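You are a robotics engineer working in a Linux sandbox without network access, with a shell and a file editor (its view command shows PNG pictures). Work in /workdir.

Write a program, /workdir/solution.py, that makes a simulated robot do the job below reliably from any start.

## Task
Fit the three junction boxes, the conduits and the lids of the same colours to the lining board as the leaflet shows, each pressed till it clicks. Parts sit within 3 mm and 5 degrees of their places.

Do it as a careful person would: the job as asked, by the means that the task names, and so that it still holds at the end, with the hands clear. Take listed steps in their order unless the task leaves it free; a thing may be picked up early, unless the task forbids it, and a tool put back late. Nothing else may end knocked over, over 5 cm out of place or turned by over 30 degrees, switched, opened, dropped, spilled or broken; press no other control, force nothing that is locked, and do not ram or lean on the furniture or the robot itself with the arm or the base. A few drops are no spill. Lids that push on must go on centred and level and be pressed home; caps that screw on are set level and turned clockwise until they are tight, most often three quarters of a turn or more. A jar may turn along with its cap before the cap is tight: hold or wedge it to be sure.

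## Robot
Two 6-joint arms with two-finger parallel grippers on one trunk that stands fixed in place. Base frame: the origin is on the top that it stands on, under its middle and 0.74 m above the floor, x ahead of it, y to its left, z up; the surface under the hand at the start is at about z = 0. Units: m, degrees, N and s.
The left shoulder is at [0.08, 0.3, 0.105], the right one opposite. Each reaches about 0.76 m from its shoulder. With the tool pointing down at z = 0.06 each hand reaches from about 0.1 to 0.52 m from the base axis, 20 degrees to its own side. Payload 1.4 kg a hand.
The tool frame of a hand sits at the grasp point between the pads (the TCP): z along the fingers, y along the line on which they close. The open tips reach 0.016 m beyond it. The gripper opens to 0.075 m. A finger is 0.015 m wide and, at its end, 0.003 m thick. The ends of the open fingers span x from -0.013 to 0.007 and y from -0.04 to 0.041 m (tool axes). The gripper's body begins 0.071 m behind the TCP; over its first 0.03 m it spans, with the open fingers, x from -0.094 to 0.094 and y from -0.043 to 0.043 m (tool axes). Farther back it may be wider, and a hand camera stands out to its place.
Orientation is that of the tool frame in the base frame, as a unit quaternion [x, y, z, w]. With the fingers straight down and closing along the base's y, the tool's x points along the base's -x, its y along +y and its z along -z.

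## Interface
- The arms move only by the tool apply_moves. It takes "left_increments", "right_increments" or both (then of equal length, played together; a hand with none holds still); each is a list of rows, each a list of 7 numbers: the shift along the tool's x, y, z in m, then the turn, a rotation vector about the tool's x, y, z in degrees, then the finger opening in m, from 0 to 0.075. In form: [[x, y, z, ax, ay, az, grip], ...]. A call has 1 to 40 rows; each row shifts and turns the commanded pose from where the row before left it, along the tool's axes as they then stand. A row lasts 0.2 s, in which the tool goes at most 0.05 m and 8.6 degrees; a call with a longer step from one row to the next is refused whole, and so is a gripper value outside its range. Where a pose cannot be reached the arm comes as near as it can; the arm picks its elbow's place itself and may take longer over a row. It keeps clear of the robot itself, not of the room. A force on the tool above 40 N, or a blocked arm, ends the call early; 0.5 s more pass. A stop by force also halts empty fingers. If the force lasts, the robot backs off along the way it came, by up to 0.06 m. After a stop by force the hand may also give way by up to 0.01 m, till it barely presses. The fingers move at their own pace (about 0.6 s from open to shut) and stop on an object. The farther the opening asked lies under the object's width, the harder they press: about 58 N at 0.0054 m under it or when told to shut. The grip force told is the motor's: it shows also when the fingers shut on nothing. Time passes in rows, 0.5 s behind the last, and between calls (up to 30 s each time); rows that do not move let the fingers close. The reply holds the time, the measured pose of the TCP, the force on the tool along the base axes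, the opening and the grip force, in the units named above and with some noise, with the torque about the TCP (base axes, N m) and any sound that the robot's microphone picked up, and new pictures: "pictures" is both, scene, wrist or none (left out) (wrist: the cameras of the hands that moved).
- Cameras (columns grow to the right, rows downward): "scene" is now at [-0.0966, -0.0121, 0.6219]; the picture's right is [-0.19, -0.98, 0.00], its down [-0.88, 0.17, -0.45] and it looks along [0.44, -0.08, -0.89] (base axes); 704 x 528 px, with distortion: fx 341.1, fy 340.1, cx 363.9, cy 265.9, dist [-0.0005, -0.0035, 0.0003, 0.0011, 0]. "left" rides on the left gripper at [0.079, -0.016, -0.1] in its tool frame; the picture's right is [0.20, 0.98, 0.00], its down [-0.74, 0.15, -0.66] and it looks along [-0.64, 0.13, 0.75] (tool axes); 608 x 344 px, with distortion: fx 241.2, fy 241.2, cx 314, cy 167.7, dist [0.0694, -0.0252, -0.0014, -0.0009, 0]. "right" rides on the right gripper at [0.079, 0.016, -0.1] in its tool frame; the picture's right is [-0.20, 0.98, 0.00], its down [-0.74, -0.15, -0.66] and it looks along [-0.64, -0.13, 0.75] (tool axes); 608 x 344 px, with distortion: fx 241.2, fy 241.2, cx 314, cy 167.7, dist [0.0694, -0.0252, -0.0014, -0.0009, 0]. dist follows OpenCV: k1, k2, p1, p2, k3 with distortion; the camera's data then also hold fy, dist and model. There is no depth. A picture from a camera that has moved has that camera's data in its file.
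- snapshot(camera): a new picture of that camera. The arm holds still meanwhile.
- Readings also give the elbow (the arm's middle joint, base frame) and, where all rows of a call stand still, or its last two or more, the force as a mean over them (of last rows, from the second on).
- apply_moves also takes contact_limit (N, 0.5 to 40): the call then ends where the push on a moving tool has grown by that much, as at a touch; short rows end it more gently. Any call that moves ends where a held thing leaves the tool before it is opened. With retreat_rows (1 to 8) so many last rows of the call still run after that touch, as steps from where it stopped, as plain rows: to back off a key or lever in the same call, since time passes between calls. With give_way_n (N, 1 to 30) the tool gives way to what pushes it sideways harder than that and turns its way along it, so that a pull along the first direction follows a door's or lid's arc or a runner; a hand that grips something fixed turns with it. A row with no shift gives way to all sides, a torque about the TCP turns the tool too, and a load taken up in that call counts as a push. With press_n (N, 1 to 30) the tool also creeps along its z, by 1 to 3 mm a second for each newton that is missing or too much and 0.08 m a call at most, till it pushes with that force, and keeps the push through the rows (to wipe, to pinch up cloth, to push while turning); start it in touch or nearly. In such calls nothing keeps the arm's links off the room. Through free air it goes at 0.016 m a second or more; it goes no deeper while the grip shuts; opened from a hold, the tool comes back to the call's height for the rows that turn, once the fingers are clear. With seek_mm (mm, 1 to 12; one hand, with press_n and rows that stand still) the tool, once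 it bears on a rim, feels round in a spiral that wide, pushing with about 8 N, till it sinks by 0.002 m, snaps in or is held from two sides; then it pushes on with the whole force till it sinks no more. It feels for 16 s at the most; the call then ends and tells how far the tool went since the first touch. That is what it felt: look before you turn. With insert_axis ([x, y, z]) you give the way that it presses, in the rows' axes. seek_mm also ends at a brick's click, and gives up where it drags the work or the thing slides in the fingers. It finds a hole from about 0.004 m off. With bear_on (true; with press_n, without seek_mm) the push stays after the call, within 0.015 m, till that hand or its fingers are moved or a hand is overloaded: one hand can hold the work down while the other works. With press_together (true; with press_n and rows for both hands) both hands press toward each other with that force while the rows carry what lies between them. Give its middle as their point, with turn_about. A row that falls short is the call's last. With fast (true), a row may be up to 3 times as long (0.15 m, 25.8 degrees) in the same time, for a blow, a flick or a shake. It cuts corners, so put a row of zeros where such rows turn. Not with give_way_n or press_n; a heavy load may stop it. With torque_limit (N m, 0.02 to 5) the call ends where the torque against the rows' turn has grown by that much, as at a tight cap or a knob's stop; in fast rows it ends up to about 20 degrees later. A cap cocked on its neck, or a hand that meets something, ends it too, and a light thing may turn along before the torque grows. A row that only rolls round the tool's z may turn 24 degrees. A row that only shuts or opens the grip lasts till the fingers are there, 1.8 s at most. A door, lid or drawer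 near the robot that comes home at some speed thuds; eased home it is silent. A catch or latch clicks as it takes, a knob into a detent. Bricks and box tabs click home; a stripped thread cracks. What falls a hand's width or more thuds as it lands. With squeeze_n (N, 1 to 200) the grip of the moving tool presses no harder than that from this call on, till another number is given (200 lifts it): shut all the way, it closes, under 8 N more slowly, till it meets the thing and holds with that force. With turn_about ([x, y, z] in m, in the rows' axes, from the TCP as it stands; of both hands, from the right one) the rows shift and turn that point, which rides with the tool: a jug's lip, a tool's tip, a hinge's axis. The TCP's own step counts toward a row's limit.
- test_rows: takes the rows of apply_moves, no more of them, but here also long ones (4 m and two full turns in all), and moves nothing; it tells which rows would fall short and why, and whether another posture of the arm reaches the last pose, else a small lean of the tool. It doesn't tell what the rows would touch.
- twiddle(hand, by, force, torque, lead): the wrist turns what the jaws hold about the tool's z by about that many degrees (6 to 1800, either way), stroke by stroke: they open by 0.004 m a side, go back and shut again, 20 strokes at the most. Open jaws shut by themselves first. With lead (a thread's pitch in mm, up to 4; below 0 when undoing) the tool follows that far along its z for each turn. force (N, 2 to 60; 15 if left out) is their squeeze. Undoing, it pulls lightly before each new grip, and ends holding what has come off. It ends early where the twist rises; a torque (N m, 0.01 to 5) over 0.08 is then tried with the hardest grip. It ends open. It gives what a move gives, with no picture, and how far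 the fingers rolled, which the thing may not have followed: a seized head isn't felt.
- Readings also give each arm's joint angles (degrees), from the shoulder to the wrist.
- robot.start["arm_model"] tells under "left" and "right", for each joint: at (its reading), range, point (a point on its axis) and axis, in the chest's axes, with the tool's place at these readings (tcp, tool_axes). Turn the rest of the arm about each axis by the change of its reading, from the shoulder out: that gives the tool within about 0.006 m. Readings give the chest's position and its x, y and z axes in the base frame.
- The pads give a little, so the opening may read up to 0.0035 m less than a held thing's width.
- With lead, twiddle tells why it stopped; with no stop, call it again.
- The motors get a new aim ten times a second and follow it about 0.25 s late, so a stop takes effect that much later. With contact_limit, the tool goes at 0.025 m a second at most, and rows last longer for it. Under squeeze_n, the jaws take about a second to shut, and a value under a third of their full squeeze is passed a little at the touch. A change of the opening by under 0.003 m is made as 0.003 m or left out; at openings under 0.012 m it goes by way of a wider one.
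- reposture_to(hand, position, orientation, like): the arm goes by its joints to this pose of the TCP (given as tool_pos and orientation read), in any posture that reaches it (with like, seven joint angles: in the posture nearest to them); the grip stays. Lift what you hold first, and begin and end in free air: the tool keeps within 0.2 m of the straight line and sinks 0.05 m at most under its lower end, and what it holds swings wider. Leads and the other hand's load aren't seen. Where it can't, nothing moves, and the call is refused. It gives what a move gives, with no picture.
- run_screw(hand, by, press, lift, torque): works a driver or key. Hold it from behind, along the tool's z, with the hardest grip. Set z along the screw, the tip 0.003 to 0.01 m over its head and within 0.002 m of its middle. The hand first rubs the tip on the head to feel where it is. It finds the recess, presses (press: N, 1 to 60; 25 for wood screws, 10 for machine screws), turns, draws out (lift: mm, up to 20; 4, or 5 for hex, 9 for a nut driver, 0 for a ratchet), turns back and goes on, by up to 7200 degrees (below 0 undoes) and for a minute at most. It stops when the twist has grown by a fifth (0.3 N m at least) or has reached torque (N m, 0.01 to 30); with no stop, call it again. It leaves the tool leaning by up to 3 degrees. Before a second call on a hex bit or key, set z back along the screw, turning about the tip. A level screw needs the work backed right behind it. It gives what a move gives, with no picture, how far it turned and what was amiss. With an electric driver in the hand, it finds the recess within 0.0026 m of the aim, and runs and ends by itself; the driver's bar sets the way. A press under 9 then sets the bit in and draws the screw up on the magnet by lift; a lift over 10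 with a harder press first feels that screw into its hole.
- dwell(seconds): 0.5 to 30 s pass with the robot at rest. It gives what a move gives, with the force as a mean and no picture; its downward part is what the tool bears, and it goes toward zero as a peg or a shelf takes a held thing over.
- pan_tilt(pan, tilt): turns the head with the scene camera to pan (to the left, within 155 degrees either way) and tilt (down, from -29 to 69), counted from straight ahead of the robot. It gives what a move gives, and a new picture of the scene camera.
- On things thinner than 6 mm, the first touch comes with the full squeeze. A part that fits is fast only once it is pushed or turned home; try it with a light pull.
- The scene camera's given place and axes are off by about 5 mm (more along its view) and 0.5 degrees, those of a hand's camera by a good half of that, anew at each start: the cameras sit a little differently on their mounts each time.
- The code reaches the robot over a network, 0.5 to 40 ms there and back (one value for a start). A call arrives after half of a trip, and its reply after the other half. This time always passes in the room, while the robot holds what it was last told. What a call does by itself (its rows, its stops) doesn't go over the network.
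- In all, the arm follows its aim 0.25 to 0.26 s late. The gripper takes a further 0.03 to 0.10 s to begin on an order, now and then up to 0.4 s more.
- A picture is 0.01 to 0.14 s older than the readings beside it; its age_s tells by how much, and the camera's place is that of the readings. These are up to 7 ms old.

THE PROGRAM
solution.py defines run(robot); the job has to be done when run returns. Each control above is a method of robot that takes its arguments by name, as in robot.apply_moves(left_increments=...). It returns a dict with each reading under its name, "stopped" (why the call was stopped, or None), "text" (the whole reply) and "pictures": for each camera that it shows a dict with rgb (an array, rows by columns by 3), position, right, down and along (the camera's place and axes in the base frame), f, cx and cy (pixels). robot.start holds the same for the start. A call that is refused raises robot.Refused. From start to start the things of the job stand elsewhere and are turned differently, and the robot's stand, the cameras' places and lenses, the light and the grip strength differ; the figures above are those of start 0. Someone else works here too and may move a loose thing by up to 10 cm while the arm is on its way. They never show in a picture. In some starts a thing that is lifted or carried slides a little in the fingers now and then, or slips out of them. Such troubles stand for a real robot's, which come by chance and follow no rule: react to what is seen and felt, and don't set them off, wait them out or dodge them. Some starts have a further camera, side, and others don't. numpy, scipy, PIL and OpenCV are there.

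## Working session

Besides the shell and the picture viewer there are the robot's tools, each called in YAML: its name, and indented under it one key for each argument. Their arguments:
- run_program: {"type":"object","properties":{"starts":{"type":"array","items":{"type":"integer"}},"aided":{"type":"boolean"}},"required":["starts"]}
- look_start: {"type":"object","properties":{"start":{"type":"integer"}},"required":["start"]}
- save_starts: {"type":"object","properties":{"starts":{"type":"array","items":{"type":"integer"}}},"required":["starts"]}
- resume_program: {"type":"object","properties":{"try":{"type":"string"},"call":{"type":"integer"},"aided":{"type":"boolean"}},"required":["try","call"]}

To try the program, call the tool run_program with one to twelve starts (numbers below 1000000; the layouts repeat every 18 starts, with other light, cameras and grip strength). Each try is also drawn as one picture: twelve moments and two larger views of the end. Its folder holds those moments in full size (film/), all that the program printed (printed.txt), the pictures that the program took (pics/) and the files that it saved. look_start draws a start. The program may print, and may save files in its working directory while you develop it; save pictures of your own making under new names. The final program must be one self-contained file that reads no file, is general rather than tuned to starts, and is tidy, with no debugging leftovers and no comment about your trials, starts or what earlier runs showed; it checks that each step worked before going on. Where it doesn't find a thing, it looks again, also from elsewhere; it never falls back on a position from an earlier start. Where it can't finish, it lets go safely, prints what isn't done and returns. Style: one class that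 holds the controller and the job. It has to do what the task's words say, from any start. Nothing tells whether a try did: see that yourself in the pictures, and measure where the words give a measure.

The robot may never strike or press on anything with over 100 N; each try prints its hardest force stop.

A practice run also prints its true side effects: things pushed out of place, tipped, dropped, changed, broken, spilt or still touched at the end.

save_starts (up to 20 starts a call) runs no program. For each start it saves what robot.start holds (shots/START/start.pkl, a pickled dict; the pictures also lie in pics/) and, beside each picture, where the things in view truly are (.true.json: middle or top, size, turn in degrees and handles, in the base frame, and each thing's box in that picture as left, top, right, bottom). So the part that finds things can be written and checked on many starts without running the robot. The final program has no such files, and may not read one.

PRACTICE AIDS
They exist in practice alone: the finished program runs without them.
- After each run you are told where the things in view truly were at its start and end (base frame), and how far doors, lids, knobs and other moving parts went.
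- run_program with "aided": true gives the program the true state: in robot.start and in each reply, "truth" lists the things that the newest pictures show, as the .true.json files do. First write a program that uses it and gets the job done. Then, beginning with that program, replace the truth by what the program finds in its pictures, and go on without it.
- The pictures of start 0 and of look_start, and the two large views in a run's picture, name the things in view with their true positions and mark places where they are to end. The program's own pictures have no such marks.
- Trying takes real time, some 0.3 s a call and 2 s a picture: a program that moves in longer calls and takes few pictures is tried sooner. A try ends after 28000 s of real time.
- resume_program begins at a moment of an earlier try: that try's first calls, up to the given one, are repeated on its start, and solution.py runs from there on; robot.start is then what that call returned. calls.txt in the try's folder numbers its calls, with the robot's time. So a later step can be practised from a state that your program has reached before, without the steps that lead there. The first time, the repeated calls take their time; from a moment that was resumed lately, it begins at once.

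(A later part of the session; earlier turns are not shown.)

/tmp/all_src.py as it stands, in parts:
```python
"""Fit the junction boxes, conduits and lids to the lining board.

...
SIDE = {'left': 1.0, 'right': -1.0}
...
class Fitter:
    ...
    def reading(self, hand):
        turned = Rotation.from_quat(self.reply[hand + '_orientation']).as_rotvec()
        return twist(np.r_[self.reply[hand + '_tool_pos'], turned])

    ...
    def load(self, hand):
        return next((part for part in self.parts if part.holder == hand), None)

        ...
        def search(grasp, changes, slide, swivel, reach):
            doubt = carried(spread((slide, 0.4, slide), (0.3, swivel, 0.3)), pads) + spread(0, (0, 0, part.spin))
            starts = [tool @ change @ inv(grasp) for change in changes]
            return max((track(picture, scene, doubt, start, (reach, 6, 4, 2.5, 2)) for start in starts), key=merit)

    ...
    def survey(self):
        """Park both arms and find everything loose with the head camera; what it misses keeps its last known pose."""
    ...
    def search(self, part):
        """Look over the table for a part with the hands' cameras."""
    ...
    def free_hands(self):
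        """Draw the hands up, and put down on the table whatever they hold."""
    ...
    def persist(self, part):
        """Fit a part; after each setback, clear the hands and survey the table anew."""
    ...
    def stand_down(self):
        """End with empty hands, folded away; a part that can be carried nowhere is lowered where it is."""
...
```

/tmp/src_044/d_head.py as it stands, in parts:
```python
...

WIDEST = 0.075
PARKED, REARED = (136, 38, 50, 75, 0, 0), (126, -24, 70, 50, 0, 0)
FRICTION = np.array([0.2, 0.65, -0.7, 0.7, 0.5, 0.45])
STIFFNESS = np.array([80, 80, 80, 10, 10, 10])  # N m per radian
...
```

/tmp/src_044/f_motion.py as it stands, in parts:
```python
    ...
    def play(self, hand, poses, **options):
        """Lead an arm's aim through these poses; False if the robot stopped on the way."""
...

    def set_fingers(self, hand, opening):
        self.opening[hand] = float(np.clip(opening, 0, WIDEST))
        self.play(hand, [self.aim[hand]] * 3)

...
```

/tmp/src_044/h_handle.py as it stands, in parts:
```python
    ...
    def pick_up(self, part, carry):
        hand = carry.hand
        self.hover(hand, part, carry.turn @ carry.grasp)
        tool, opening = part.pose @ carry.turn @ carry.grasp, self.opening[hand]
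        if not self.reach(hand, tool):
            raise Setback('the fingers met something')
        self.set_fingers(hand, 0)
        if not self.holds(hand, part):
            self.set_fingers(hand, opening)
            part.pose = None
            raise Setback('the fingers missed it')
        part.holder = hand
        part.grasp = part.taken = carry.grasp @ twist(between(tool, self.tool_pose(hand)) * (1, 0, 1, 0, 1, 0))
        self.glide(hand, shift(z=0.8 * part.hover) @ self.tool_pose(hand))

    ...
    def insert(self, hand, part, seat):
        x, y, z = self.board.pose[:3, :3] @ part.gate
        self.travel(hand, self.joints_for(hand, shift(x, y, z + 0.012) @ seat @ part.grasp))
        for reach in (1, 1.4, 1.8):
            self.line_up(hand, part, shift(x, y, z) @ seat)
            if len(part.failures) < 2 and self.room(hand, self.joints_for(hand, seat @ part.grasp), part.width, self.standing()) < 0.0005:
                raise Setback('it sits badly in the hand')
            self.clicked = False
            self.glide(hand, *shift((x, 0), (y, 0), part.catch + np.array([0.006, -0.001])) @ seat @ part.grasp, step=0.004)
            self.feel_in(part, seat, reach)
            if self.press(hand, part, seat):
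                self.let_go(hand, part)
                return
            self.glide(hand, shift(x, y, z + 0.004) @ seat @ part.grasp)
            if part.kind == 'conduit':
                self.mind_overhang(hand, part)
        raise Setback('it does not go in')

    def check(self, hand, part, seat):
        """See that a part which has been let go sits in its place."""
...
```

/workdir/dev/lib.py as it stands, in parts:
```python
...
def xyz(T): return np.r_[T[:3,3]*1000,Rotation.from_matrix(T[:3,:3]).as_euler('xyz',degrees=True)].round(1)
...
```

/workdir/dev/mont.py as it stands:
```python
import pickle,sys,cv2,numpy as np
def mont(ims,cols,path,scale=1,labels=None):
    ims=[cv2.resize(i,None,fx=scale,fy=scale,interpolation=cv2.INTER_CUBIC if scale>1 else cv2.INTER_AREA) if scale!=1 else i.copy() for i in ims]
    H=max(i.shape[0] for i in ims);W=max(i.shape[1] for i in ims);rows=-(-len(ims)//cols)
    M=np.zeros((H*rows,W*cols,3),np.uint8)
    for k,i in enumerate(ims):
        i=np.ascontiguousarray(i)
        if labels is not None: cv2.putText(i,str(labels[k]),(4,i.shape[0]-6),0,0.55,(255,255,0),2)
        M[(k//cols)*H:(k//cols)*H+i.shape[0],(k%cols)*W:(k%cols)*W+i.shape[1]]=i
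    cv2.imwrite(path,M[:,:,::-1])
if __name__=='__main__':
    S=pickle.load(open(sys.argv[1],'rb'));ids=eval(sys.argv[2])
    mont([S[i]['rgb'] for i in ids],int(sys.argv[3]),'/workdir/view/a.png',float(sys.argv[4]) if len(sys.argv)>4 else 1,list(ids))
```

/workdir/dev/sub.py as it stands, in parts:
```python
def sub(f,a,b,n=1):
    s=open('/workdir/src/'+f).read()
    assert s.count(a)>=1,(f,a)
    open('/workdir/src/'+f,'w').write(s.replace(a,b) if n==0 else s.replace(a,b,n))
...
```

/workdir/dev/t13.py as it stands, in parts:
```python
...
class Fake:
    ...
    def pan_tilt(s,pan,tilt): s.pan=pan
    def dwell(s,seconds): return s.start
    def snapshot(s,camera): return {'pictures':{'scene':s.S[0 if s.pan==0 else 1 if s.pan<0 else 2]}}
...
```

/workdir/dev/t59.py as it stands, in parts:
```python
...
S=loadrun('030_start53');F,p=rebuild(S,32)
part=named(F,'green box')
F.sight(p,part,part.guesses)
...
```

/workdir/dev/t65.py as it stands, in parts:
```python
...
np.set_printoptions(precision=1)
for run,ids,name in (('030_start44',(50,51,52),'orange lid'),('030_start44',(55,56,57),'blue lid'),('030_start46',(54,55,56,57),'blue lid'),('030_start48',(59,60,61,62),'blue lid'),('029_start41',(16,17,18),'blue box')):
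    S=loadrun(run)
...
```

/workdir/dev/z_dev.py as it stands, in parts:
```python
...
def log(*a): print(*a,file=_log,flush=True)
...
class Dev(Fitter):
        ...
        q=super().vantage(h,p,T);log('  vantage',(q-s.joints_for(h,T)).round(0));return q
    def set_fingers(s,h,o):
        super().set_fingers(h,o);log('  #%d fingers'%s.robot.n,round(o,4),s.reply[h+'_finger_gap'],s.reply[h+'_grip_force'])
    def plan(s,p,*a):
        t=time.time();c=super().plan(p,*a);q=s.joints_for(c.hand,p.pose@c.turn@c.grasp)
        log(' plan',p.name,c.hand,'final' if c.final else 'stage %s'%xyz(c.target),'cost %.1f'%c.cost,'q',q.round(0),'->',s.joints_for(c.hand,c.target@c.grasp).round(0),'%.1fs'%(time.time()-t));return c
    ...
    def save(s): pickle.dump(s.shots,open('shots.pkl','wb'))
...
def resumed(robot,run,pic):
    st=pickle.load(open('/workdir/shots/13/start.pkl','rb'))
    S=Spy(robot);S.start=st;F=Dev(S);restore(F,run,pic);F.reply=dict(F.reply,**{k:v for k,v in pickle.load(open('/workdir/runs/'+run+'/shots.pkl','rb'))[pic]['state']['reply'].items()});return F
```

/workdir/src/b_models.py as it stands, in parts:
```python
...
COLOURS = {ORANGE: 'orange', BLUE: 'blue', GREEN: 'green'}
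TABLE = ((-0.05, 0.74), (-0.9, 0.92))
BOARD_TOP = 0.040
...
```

View /workdir/runs/030_start53/film.png

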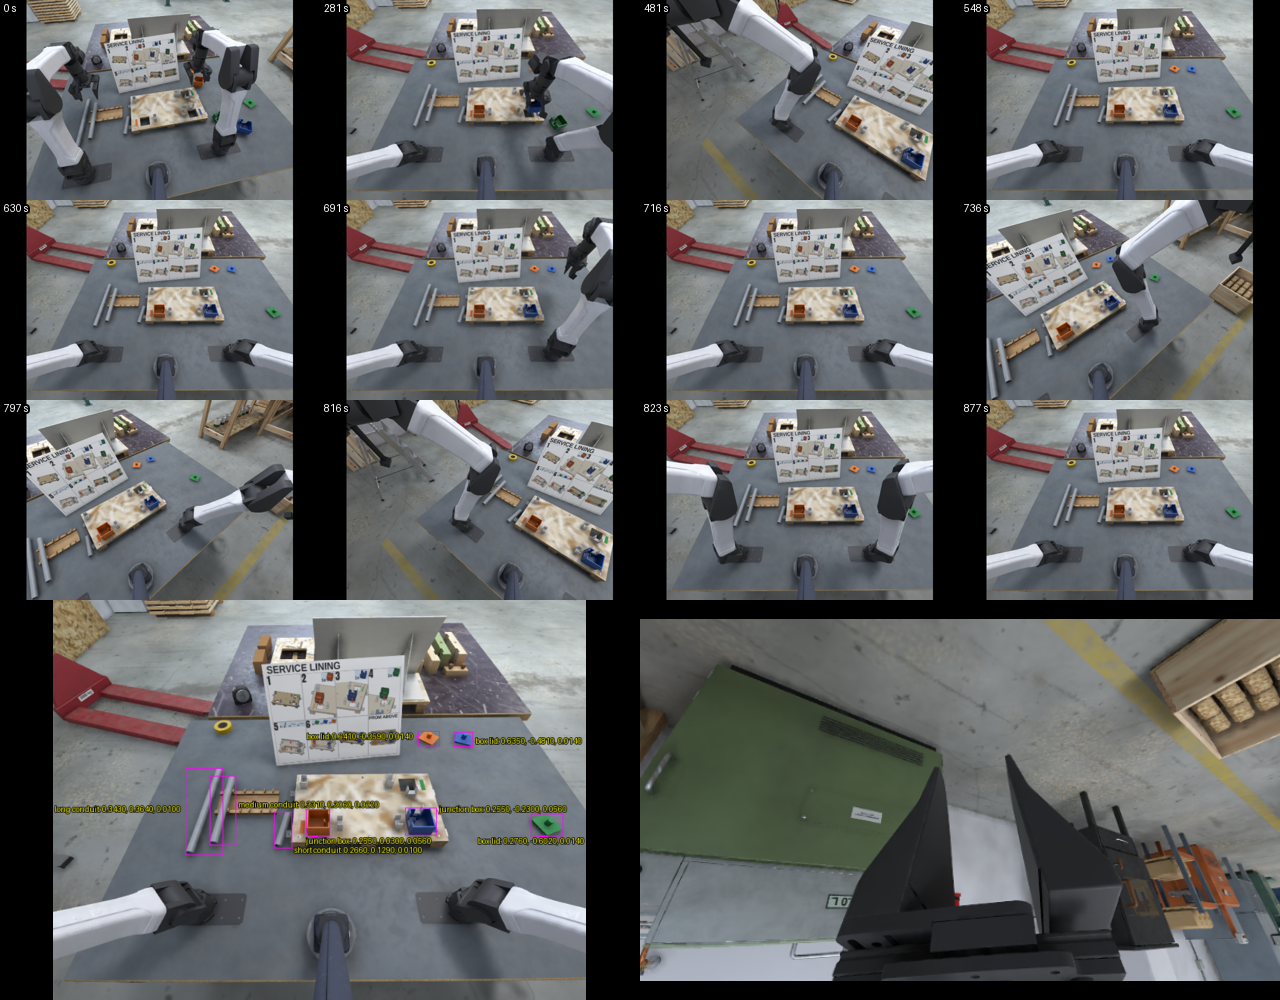

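```bash
cd /workdir/dev && cat pm.py r10.py; ls ../runs/045_start213/pics | grep png | sed -n 22,40p | tr '\n' ' '; python3 pm.py 045_start213 $(ls ../runs/045_start213/pics | grep scene.png | sed 's/.png//' | awk -F_ '$1>90' | head -6 | tail -6| awk 'NR%2==0' | tr '\n' ',' | sed 's/,$//') 3 0.75
```

```text
import sys,cv2
from mont import mont
d='/workdir/runs/'+sys.argv[1]+'/pics/';n=sys.argv[2].split(',')
mont([cv2.imread(d+x+'.png')[:,:,::-1] for x in n],int(sys.argv[3]),'/workdir/view/a.png',float(sys.argv[4]),n)
def fresh(robot,parked=tuple(SIDE)):
    S=Spy(robot);S.start=pickle.load(open('/workdir/shots/13/start.pkl','rb'));F=Dev(S);F.reply=robot.start
    F.aim={h:F.reading(h) for h in SIDE};F.parked=set(parked);return F
def run(robot):
    F=fresh(robot)
    try:
        ok=F.persist(F.parts[0]);F.stand_down();print(ok)
    finally: F.save()
089_right.png 097_right.png 099_right.png 101_right.png 105_right.png 116_scene.png 118_scene.png 119_scene.png 121_scene.png 122_scene.png 124_scene.png 128_scene.png 130_scene.png 131_scene.png 133_scene.png 134_scene.png 136_scene.png 141_left.png 143_left.png 
```

```bash
cd /workdir && cat > dev/r13.py <<'E'
def run(robot):
    print(robot.start['text'])
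    for pan,tilt in((-60,69),(-90,69),(90,69),(-140,60)):
        robot.pan_tilt(pan=pan,tilt=tilt);robot.dwell(seconds=0.5);robot.snapshot(camera='scene')
E
./mk r13; cd dev; python3 - <<'E'
from lib import *
for run,name,call in(('045_start216','long conduit',296),('045_start213','blue box',87),('030_start53','green box',153)):
    S=pickle.load(open(f'../runs/{run}/shots.pkl','rb'))
    for s in S:
        if call-6<s['call']<call+22:
            t=s['state']['things'][name]
            tr=[(x['centre'],x.get('turn')) for x in (s['truth'] or []) if x['name']==name.replace('blue','junction').replace('green','junction')]
            print(run,s['call'],s['camera'],t['pose'] is not None and xyz(t['pose']),tr)
E
```

```text
045_start216 292 left [272.8 283.8  18.7  -0.1  -3.1  -0.4] [([0.277, 0.281, 0.019], None)]
045_start216 304 scene False [([0.313, 0.247, 0.024], None)]
045_start216 307 scene False [([0.313, 0.247, 0.024], None)]
045_start216 310 scene False [([0.313, 0.247, 0.024], None)]
045_start216 315 scene [314.5 248.3  21.5   0.    4.3 171. ] [([0.313, 0.247, 0.024], None)]
045_start213 83 right [ 141.8   -1.    12.     0.    -0.  -179.5] [([0.255, -0.07, 0.056], None), ([0.145, 0.0, 0.027], None), ([0.372, -0.446, 0.027], None)]
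045_start213 94 scene False [([0.255, -0.07, 0.056], None), ([-0.061, -0.143, 0.027], None)]
045_start213 97 scene False [([0.255, -0.07, 0.056], None), ([-0.061, -0.143, 0.027], None), ([0.372, -0.446, 0.027], None)]
045_start213 100 scene False [([0.255, -0.07, 0.056], None), ([-0.061, -0.143, 0.027], None), ([0.372, -0.446, 0.027], None)]
045_start213 105 scene False [([0.255, -0.07, 0.056], None), ([-0.061, -0.143, 0.027], None)]
045_start213 108 scene False [([0.255, -0.07, 0.056], None), ([-0.061, -0.143, 0.027], None)]
030_start53 148 right [ 142.6 -376.9   12.     0.     0.   -75.6] [([0.255, 0.03, 0.056], None), ([0.255, -0.23, 0.056], None), ([0.146, -0.38, 0.027], None)]
030_start53 160 scene False [([0.255, 0.03, 0.056], None), ([0.255, -0.23, 0.056], None), ([1.793, -1.541, -0.713], None)]
030_start53 163 scene False [([0.255, 0.03, 0.056], None), ([0.255, -0.23, 0.056], None), ([1.793, -1.541, -0.713], None)]
030_start53 166 scene False [([0.255, 0.03, 0.056], None), ([0.255, -0.23, 0.056], None), ([1.793, -1.541, -0.713], None)]
030_start53 171 scene False [([0.255, 0.03, 0.056], None), ([0.255, -0.23, 0.056], None), ([1.793, -1.541, -0.713], None)]
030_start53 174 scene False [([0.255, 0.03, 0.056], None), ([0.255, -0.23, 0.056], None), ([1.793, -1.541, -0.713], None)]
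```

resume_program:
  try: "045_start213"
  call: 87
  aided: true

```text
start 213: the program ran to its end; ended at 205 s after 12 calls; force stops 0; side effects: none; picture: runs/046_start213/film.png
truly, at the start (base frame, m): junction box middle [0.145, -0.56, 0.027], turned -129.0 degrees; box lid middle [0.468, -0.681, 0.014], turned 160.0 degrees; junction box middle [0.401, -0.592, 0.027], turned 15.0 degrees; box lid middle [0.162, -0.658, 0.014], turned -168.0 degrees; junction box middle [0.372, -0.446, 0.027], turned 134.0 degrees; box lid middle [0.272, -0.54, 0.014], turned 67.0 degrees; long conduit middle [0.431, 0.26, 0.01], turned -30.0 degrees; medium conduit middle [0.36, 0.144, 0.022], turned 0.0 degrees; short conduit middle [0.292, 0.068, 0.01], turned 4.0 degrees; insulating tape middle [0.71, 0.3, 0.01], turned -90.0 degrees
truly, at the end (base frame, m): junction box middle [0.255, -0.07, 0.056], turned -89.0 degrees; junction box middle [-0.061, -0.143, 0.027], turned 32.0 degrees; long conduit middle [0.431, 0.26, 0.01], turned -30.0 degrees; medium conduit middle [0.36, 0.144, 0.022], turned 0.0 degrees; short conduit middle [0.292, 0.068, 0.01], turned 4.0 degrees; leaflet middle [0.578, -0.177, 0.133], turned -94.0 degrees
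t: 191.1
left_tool_pos: [-0.2651, 0.6158, 0.14]
left_orientation: [0.915, -0.372, -0.142, -0.06]
left_force: [-0.6, -0.9, -0.5]
left_torque: [-0.01, -0.01, -0.01]
left_finger_gap: 0.075
left_grip_force: 0.1
left_joint angles: [-135.9, 37.0, 0.0, 51.4, 73.9, 89.6, -0.2]
left_elbow: [-0.0691, 0.4241, 0.3159]
right_tool_pos: [0.2063, -0.0578, 0.15]
right_orientation: [0.956, -0.293, -0.024, 0.0]
right_force: [-0.2, 0.1, 0.0]
right_torque: [-0.04, -0.01, -0.01]
right_finger_gap: 0.0
right_grip_force: 43.6
right_joint angles: [66.1, 4.1, 0.0, 94.3, 82.0, 87.3, -79.9]
right_elbow: [0.0762, -0.2651, 0.3681]
right joints allow a turn about the tool's z of: [210.0, -30.0]
chest position: [-0.0001, 0.0001, 0.105]
chest axes: [[1.0, 0.0, 0.0], [0.0, 1.0, 0.0], [0.0, 0.0, 1.0]]
head pan, tilt: [0.0, 54.9]
stopped in row 9 (right hand): the held thing left the tool; the commanded pose is now the measured one
```

```bash
cd /workdir/dev && python3 - <<'E'
from sub import *
sub('f_motion.py',"""    def set_fingers(self, hand, opening):
        self.opening[hand] = float(np.clip(opening, 0, WIDEST))
        self.play(hand, [self.aim[hand]] * 3)""","""    def set_fingers(self, hand, opening, squeeze=FIRM):
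        self.opening[hand] = float(np.clip(opening, 0, WIDEST))
        self.play(hand, [self.aim[hand]] * 3, squeeze_n=squeeze)""")
sub('d_head.py',"WIDEST = 0.075\n","WIDEST = 0.075\nGENTLE, FIRM = 15, 200  # the most that the fingers squeeze, in N, to carry a part and to press it home\n")
sub('h_handle.py',"        self.set_fingers(hand, 0)\n        if not self.holds","        self.set_fingers(hand, 0, GENTLE)\n        if not self.holds")
sub('h_handle.py',"@ seat @ part.grasp))\n        for reach in","@ seat @ part.grasp))\n        self.set_fingers(hand, 0)\n        for reach in")
E
sed -i 's/def set_fingers(s,h,o):/def set_fingers(s,h,o,*a):/; s/super().set_fingers(h,o);/super().set_fingers(h,o,*a);/; s/if ex or r\[.stopped.\]/if ex or r["stopped"]/' z_dev.py
cat > r14.py <<'E'
def run(robot):
    F=resumed(robot,'045_start213',19);F.reply=robot.start;part=F.parts[1]
    try:
        carry=F.plan(part,'right');F.hover=lambda *a:None
        F.pick_up(part,carry);F.insert(carry.hand,part,carry.target);F.check(carry.hand,part,carry.target)
    except Setback as e:
        print(e,F.reply['text']);robot.dwell(seconds=1);robot.snapshot(camera='scene');robot.snapshot(camera='right')
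    finally: F.save()
E
cd ..; ./mk r14
```

```text
(no output)
```

resume_program:
  try: "045_start213"
  call: 83
  aided: true

```text
start 213: the program ran to its end; ended at 244 s after 27 calls; force stops 0; side effects: none; picture: runs/047_start213/film.png
truly, at the start (base frame, m): junction box middle [0.145, -0.56, 0.027], turned -129.0 degrees; box lid middle [0.468, -0.681, 0.014], turned 160.0 degrees; junction box middle [0.401, -0.592, 0.027], turned 15.0 degrees; box lid middle [0.162, -0.658, 0.014], turned -168.0 degrees; junction box middle [0.372, -0.446, 0.027], turned 134.0 degrees; box lid middle [0.272, -0.54, 0.014], turned 67.0 degrees; long conduit middle [0.431, 0.26, 0.01], turned -30.0 degrees; medium conduit middle [0.36, 0.144, 0.022], turned 0.0 degrees; short conduit middle [0.292, 0.068, 0.01], turned 4.0 degrees; insulating tape middle [0.71, 0.3, 0.01], turned -90.0 degrees
truly, at the end (base frame, m): junction box middle [0.255, -0.07, 0.056], turned -89.0 degrees; box lid middle [0.468, -0.681, 0.014], turned 160.0 degrees; junction box middle [0.255, -0.33, 0.056], turned -90.0 degrees; box lid middle [0.162, -0.658, 0.014], turned -168.0 degrees; junction box middle [0.372, -0.446, 0.027], turned 134.0 degrees; box lid middle [0.272, -0.54, 0.014], turned 67.0 degrees; long conduit middle [0.431, 0.26, 0.01], turned -30.0 degrees; medium conduit middle [0.36, 0.144, 0.022], turned 0.0 degrees; short conduit middle [0.292, 0.068, 0.01], turned 4.0 degrees; leaflet middle [0.578, -0.177, 0.133], turned -94.0 degrees
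```

```bash
cd /workdir && sed 's/  */ /g' runs/047_start213/log.txt | cut -c1-170; tail -30 runs/047_start213/calls.txt | head -12
```

```text
 plan blue box right final cost 1.3 q [ 82. 9. 116. 55. 3. 96.] -> [ -8. -4. 124. 61. 2. 5.] 0.1s
 #1 glide True err [-0.5 -0.2 0.1] 0.12 F [0.2, -0.8, 1.1]
 #1 reach True err [-0.5 -0.2 0.1] F [0.2, -0.8, 1.1]
 #2 fingers 0 0.0557 16.2
 #3 glide True err [ 0. -0.2 -1.3] 0.00 F [0.1, -0.5, -1.8]
 #5 fingers 0 0.055 54.5
 pic0 load True fit 0.80 25 in tool [-0.7 -0.1 3.8 0. -5.7 0.1]
 pic0 #6 sight board True fit 0.85 275 moved [ 0. -0. -0. 0. 0. 0.] cam [-0.1 -1.7 -1.6 0. 0.1 -0.1]
 settle 3 err [ 1.6 -0.3 -0. ] 0.20
 pic1 load True fit 0.80 9 in tool [ 0. -0.2 -0. 0. 0.3 0. ]
 pic1 #10 sight board True fit 0.89 257 moved [-0. 0. 0. -0. -0. 0.] cam [-0.3 0. 0.6 -0. -0.1 0.1]
 settle 3 err [ 0.1 -1. -0.4] 0.46
 pic2 load True fit 0.81 9 in tool [ 0.1 -0.2 0. 0. -0.1 0. ]
 pic2 #14 sight board True fit 0.87 242 moved [-0. -0. 0. 0. -0. -0.] cam [ 0.3 0.1 0.1 -0. -0. -0. ]
 #15 glide True err [-0.9 -0.3 -1.1] 0.17 F [-0.6, 0.1, 0.5]
 #16 bear 3 True [ 0.7 -0. 6.5 -0. -0.2 -0. ] F [-2.8, -0.2, -1.0]
 #17 bear 4 True [ 1.9 -0.2 1. -0.1 -0.3 -0.1] F [2.3, -0.1, 5.2]
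 #18 bear 8 True [ 2.2 -0.2 0.7 -0. -0.4 0.1] F [1.6, 0.1, 8.5]
 #19 bear 12 True [ 2.3 0.3 0.5 -0. -0.5 0.1] F [0.6, -0.4, 12.7]
 #20 bear 16 True [ 2.4 0.5 0.4 -0. -0.5 0.2] F [-1.3, 0.0, 16.0]
 #21 apply_moves {} {'heard': 'snap'}
 #21 bear 20 True CLICK [ 2.7 0.7 -1. 0.1 -0.3 0.2] F [1.9, -1.6, 18.1]
 #25 fingers 0.0648 0.0651 0.1
 #26 glide True err [ 1.4 -0.1 1.3] 0.35 F [-0.1, -0.8, -1.0]
 pic3 #27 sight board True fit 0.88 320 moved [ 0. 0. 0. -0. 0. 0.] cam [-0.4 -0.1 0. -0. -0.1 0. ]
 pic3 #27 sight blue box True fit 0.87 0.60 0.42 0.63 429 moved [ 0.4 -0. 0.4 -0. -0. -0.3] cam [-0. -0. 0. -0. 0. -0.]
 CHECK blue box t 243.8 real 355
81 180.3 s apply_moves
82 183.2 s apply_moves
83 183.2 s snapshot
84 185.5 s apply_moves
85 187.4 s apply_moves
86 189.0 s apply_moves
87 195.5 s apply_moves
88 196.6 s apply_moves
89 196.6 s snapshot
90 203.8 s apply_moves
91 206.7 s apply_moves
92 209.6 s apply_moves
```

```bash
cd /workdir/dev && ls ../runs/046_start213/pics | grep png | tr '\n' ' '; python3 pm.py 046_start213 $(ls ../runs/046_start213/pics | grep scene.png | sed 's/.png//' | tail -8 | awk 'NR%2==0' | tr '\n' ',' | sed 's/,$//') 2 0.9
```

```text
113_scene.png 115_scene.png 116_scene.png 118_scene.png 119_scene.png 121_scene.png 122_scene.png 124_scene.png 
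```

View /workdir/view/a.png

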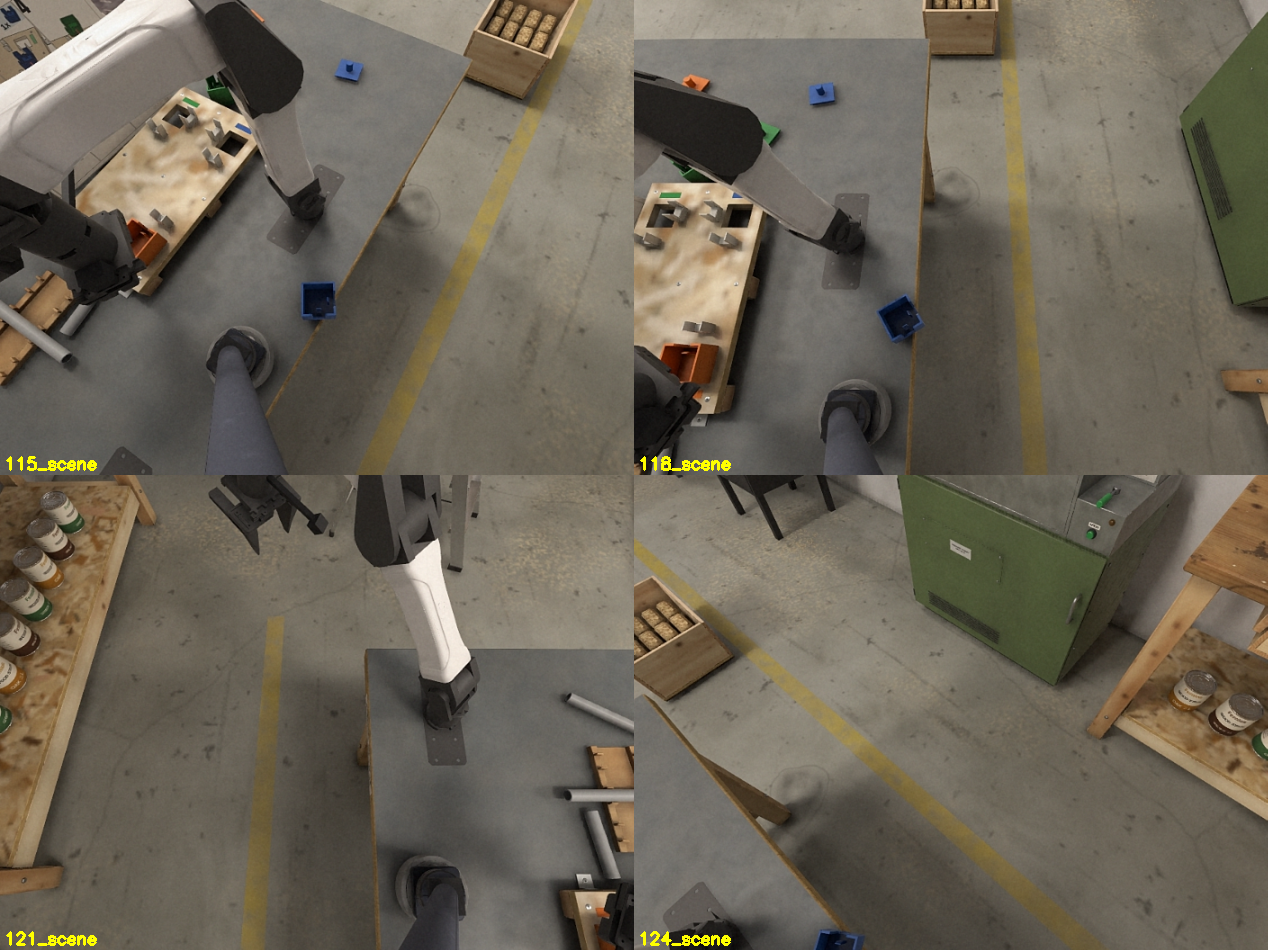

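```bash
cd /workdir/dev && python3 - <<'E'
from sub import *
sub('b_models.py',"TABLE = ((-0.05, 0.74)","TABLE = ((-0.11, 0.74)")
import glob,re
for d in sorted(glob.glob('../runs/0[34]*_start*/log.txt')):
    n=[]
    for l in open(d):
        m=re.search(r'load (\w+) fit \S+ \d+ in tool \[(.*)\]',l)
        if m:
            v=[float(x) for x in m.group(2).split()]
            if max(abs(v[0]),abs(v[2]))>4 or abs(v[4])>4.5: n.append('%.0f/%.0f/%.0f'%(v[0],v[2],v[4]))
    if n: print(d[8:-8],' '.join(n))
E
cat > r14.py <<'E'
def run(robot):
    F=resumed(robot,'045_start213',19);F.reply=robot.start;part=F.parts[1];F.aim={h:F.reading(h) for h in SIDE}
    try:
        part.pose=None;F.opening['right']=0;F.free_hands();F.survey();print(F.persist(part));F.stand_down()
    finally: F.save()
E
cd ..; ./mk r14
```

```text
030_start43 -0/-2/5 1/2/-6 1/1/-6
030_start49 2/3/-6
030_start50 3/-5/-5 2/4/-7 1/0/-6
030_start52 2/6/-1 2/2/-11
032_start42 -0/6/-1
032_start50 3/-5/-5
032_start53 2/14/-3
034_start50 -2/-4/-0 4/-6/-4 4/-2/-3
036_start207 4/5/3
045_start212 6/-5/-5 4/-2/-2
045_start216 4/12/12
045_start220 5/-0/-1 5/0/-1
047_start213 -1/4/-6
```

resume_program:
  try: "045_start213"
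  call: 87
  aided: true

```text
start 213: the program ran to its end; ended at 587 s after 154 calls; force stops 0; side effects: none; picture: runs/048_start213/film.png
truly, at the start (base frame, m): junction box middle [0.145, -0.56, 0.027], turned -129.0 degrees; box lid middle [0.468, -0.681, 0.014], turned 160.0 degrees; junction box middle [0.401, -0.592, 0.027], turned 15.0 degrees; box lid middle [0.162, -0.658, 0.014], turned -168.0 degrees; junction box middle [0.372, -0.446, 0.027], turned 134.0 degrees; box lid middle [0.272, -0.54, 0.014], turned 67.0 degrees; long conduit middle [0.431, 0.26, 0.01], turned -30.0 degrees; medium conduit middle [0.36, 0.144, 0.022], turned 0.0 degrees; short conduit middle [0.292, 0.068, 0.01], turned 4.0 degrees; insulating tape middle [0.71, 0.3, 0.01], turned -90.0 degrees
truly, at the end (base frame, m): junction box middle [0.255, -0.07, 0.056], turned -89.0 degrees; box lid middle [0.468, -0.681, 0.014], turned 160.0 degrees; junction box middle [0.248, -0.33, 0.063], turned -91.0 degrees; box lid middle [0.162, -0.658, 0.014], turned -168.0 degrees; junction box middle [0.372, -0.446, 0.027], turned 134.0 degrees; box lid middle [0.272, -0.54, 0.014], turned 67.0 degrees; long conduit middle [0.431, 0.26, 0.01], turned -30.0 degrees; medium conduit middle [0.36, 0.144, 0.022], turned 0.0 degrees; short conduit middle [0.292, 0.068, 0.01], turned 4.0 degrees
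SETBACK #19 blue box it is not where it was seen
SETBACK #38 blue box it is not where it was seen
SETBACK #57 blue box it is not where it was seen
SETBACK #76 blue box it is not where it was seen
SETBACK #95 blue box it is not where it was seen
SETBACK #112 blue box it is not where it was seen
SETBACK #130 blue box it is not where it was seen
SETBACK #149 blue box it is not where it was seen
False
```

```bash
cd /workdir && grep -v "settle\|sight board" runs/048_start213/log.txt | sed 's/  */ /g' | cut -c1-190 | head -50
```

```text
 #1 fingers 0.06 0.0602 0.1
 #2 glide True err [-1.2 0.2 1.1] 0.48 F [-5.0, 0.0, -3.7]
 pic2 #14 sight rack True fit 0.67 763 moved [2.3 0.2 0. 0. 0. 0.2] cam [-0.1 0. 0. -0. 0. -0. ]
 pic1 #14 sight blue box True fit 0.48 0.48 0.51 0.53 133 moved [ 2.1 2.4 0. -0. -0. -89. ] cam [ 0.2 -0.1 -0. -0. 0. 0. ]
 pic1 #14 sight green box True fit 0.58 0.66 0.73 0.61 214 moved [ -0.1 -0.1 0. -0. -0. 175.5] cam [ 0. 0. 0. 0. -0. -0.]
 pic1 #14 sight orange lid True fit 0.92 129 moved [-1. -0.9 0. -0. -0. -0.6] cam [-0. -0.3 0. -0. 0. 0. ]
 pic1 #14 sight blue lid True fit 0.96 127 moved [-0.4 0.5 -0. -0. 0. 1.5] cam [-0. 0.1 -0. 0. 0. -0. ]
 pic1 #14 sight green lid True fit 0.82 129 moved [-0.8 -0.8 0. 0. 0. 2.6] cam [ 0. -0. 0. -0. -0. 0.]
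 plan blue box right final cost 28.1 q [-23. -4. 130. 54. 1. -69.] -> [ -8. -4. 124. 61. 2. 5.] 0.0s
 vantage [ 17. 2. -30. 27. -10. 63.]
 pic3 #17 sight blue box True fit 0.45 0.48 0.43 0.41 201 moved [-8.8 -6.8 0. -0. -0. 89.3] cam [-0.3 0.3 0.9 -0. -0. -0. ]
 plan blue box right stage [140. 0. 12. 0. 0. 180.] cost 28.5 q [-22. -6. 132. 54. 1. -71.] -> [ 75. 21. 101. 59. 3. 12.] 1.1s
 pic4 #19 sight blue box False fit 0.27 376 moved [-0. 0. 0. 0. 0. -0.] cam [ 0. 0. -0. -0. 0. 0.]
SETBACK #19 blue box it is not where it was seen
 #20 fingers 0.0661 0.0661 0.2
 #21 glide True err [-2.8 -0.8 0.7] 0.80 F [-1.7, 1.5, -3.3]
 pic7 #33 sight rack True fit 0.65 772 moved [ 2.2 0.3 0. 0. 0. -0.1] cam [ 0. 0. -0. -0. -0. -0.]
 pic6 #33 sight blue box True fit 0.61 0.54 0.55 0.61 148 moved [ 2.7 1.7 0. -0. 0. -0.3] cam [ 0.1 -0.1 0. -0. 0. 0. ]
 pic6 #33 sight green box True fit 0.61 0.68 0.71 0.65 217 moved [ -0.2 0. -0. 0. 0. 175.8] cam [ 0. 0. -0. 0. -0. -0.]
 pic6 #33 sight orange lid True fit 0.96 129 moved [-0.9 -0.9 0. -0. -0. -0.4] cam [-0. -0.2 0. -0. 0. -0. ]
 pic6 #33 sight blue lid True fit 0.90 127 moved [ 0.1 0.6 -0. -0. 0. 1.3] cam [-0. 0. -0. 0. 0. -0.]
 pic6 #33 sight green lid True fit 0.80 129 moved [-0.5 -1.6 0. 0. -0. 0.9] cam [-0. -0.1 0. -0. 0. -0. ]
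 plan blue box right stage [140. 0. 12. 0. 0. 90.] cost 29.9 q [ -0. -7. 133. 55. 2. 87.] -> [ 82. 10. 115. 55. 3. 95.] 1.2s
 vantage [ 10. 4. -27. 27. -20. -51.]
 pic8 #36 sight blue box True fit 0.35 0.36 0.42 0.49 241 moved [-11.9 9.3 -0. 0. -0. -89.4] cam [-1.3 0.3 0.2 -0. -0.1 -0.1]
 plan blue box right final cost 26.6 q [-22. -7. 133. 54. 1. -70.] -> [ -8. -4. 124. 61. 2. 5.] 0.0s
 pic9 #38 sight blue box False fit 0.32 252 moved [-0. 0. 0. -0. 0. 0.] cam [ 0. 0. 0. -0. 0. 0.]
SETBACK #38 blue box it is not where it was seen
 #39 fingers 0.0661 0.0659 0.0
 #40 glide True err [ 0.5 -0.8 0. ] 0.81 F [0.0, -0.3, -0.9]
 pic12 #52 sight rack True fit 0.65 765 moved [ 2.1 -0.1 0. -0. -0. 0.1] cam [-0. -0. 0. -0. 0. -0.]
 pic11 #52 sight blue box True fit 0.60 0.50 0.48 0.58 156 moved [ 1.2 1.9 -0. -0. 0. 0.2] cam [ 0.1 -0. -0. -0. 0. 0. ]
 pic11 #52 sight green box True fit 0.51 0.72 0.74 0.57 217 moved [ -0. 0. -0. 0. 0. 175.7] cam [-0. 0. -0. 0. 0. -0.]
 pic11 #52 sight orange lid True fit 0.93 130 moved [-0.6 -0.9 0. -0. -0. -0.8] cam [-0. -0.2 0. -0. 0. 0. ]
 pic11 #52 sight blue lid True fit 0.97 127 moved [ 0.1 0.7 -0. -0. 0. 2.2] cam [-0. 0. -0. 0. 0. -0.]
 pic11 #52 sight green lid True fit 0.84 129 moved [-0.5 -1. 0. 0. -0. 2.3] cam [ 0. -0. 0. -0. -0. -0.]
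 plan blue box right stage [140. 0. 12. 0. 0. 90.] cost 29.9 q [ 0. -7. 133. 55. 2. 87.] -> [ 82. 10. 115. 55. 3. 95.] 1.1s
 vantage [ 10. 4. -27. 27. -20. -51.]
 pic13 #55 sight blue box True fit 0.41 0.38 0.39 0.40 260 moved [-11.2 9.1 0. -0. -0. 0.2] cam [-1.1 0.1 0.4 -0. -0.1 -0.1]
 plan blue box right stage [140. 0. 12. 0. 0. 90.] cost 28.5 q [ 3. -10. 135. 56. 2. 85.] -> [ 82. 9. 115. 56. 3. 95.] 1.2s
 pic14 #57 sight blue box False fit 0.32 247 moved [-0. -0. 0. 0. 0. -0.] cam [-0. 0. 0. -0. 0. -0.]
SETBACK #57 blue box it is not where it was seen
 #58 fingers 0.066 0.0659 0.0
 #59 glide True err [-3.4 -0. 0.8] 0.81 F [0.8, -1.0, -1.2]
 pic17 #71 sight rack True fit 0.65 764 moved [ 2. 0.9 0. 0. -0. 0.1] cam [-0.1 -0. 0. -0. 0. -0. ]
 pic16 #71 sight blue box True fit 0.58 0.56 0.51 0.55 146 moved [ 2.4 2.3 0. -0. 0. 0.5] cam [ 0. -0. -0. -0. 0. 0.]
 pic16 #71 sight green box True fit 0.63 0.69 0.76 0.67 214 moved [ -0.5 0.1 -0. 0. 0. 175.6] cam [-0. 0. -0. 0. -0. -0.]
 pic16 #71 sight orange lid True fit 0.95 129 moved [-0.8 -0.7 0. -0. -0. -0.5] cam [ 0. -0.1 0. -0. -0. -0. ]
 pic16 #71 sight blue lid True fit 0.96 127 moved [-0.3 0.4 -0. -0. 0. 2.1] cam [-0. 0. -0. 0. -0. -0.]
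 pic16 #71 sight green lid True fit 0.82 129 moved [-0.7 -0.9 0. 0. -0. 2.1] cam [ 0. -0. 0. -0. -0. -0.]
```

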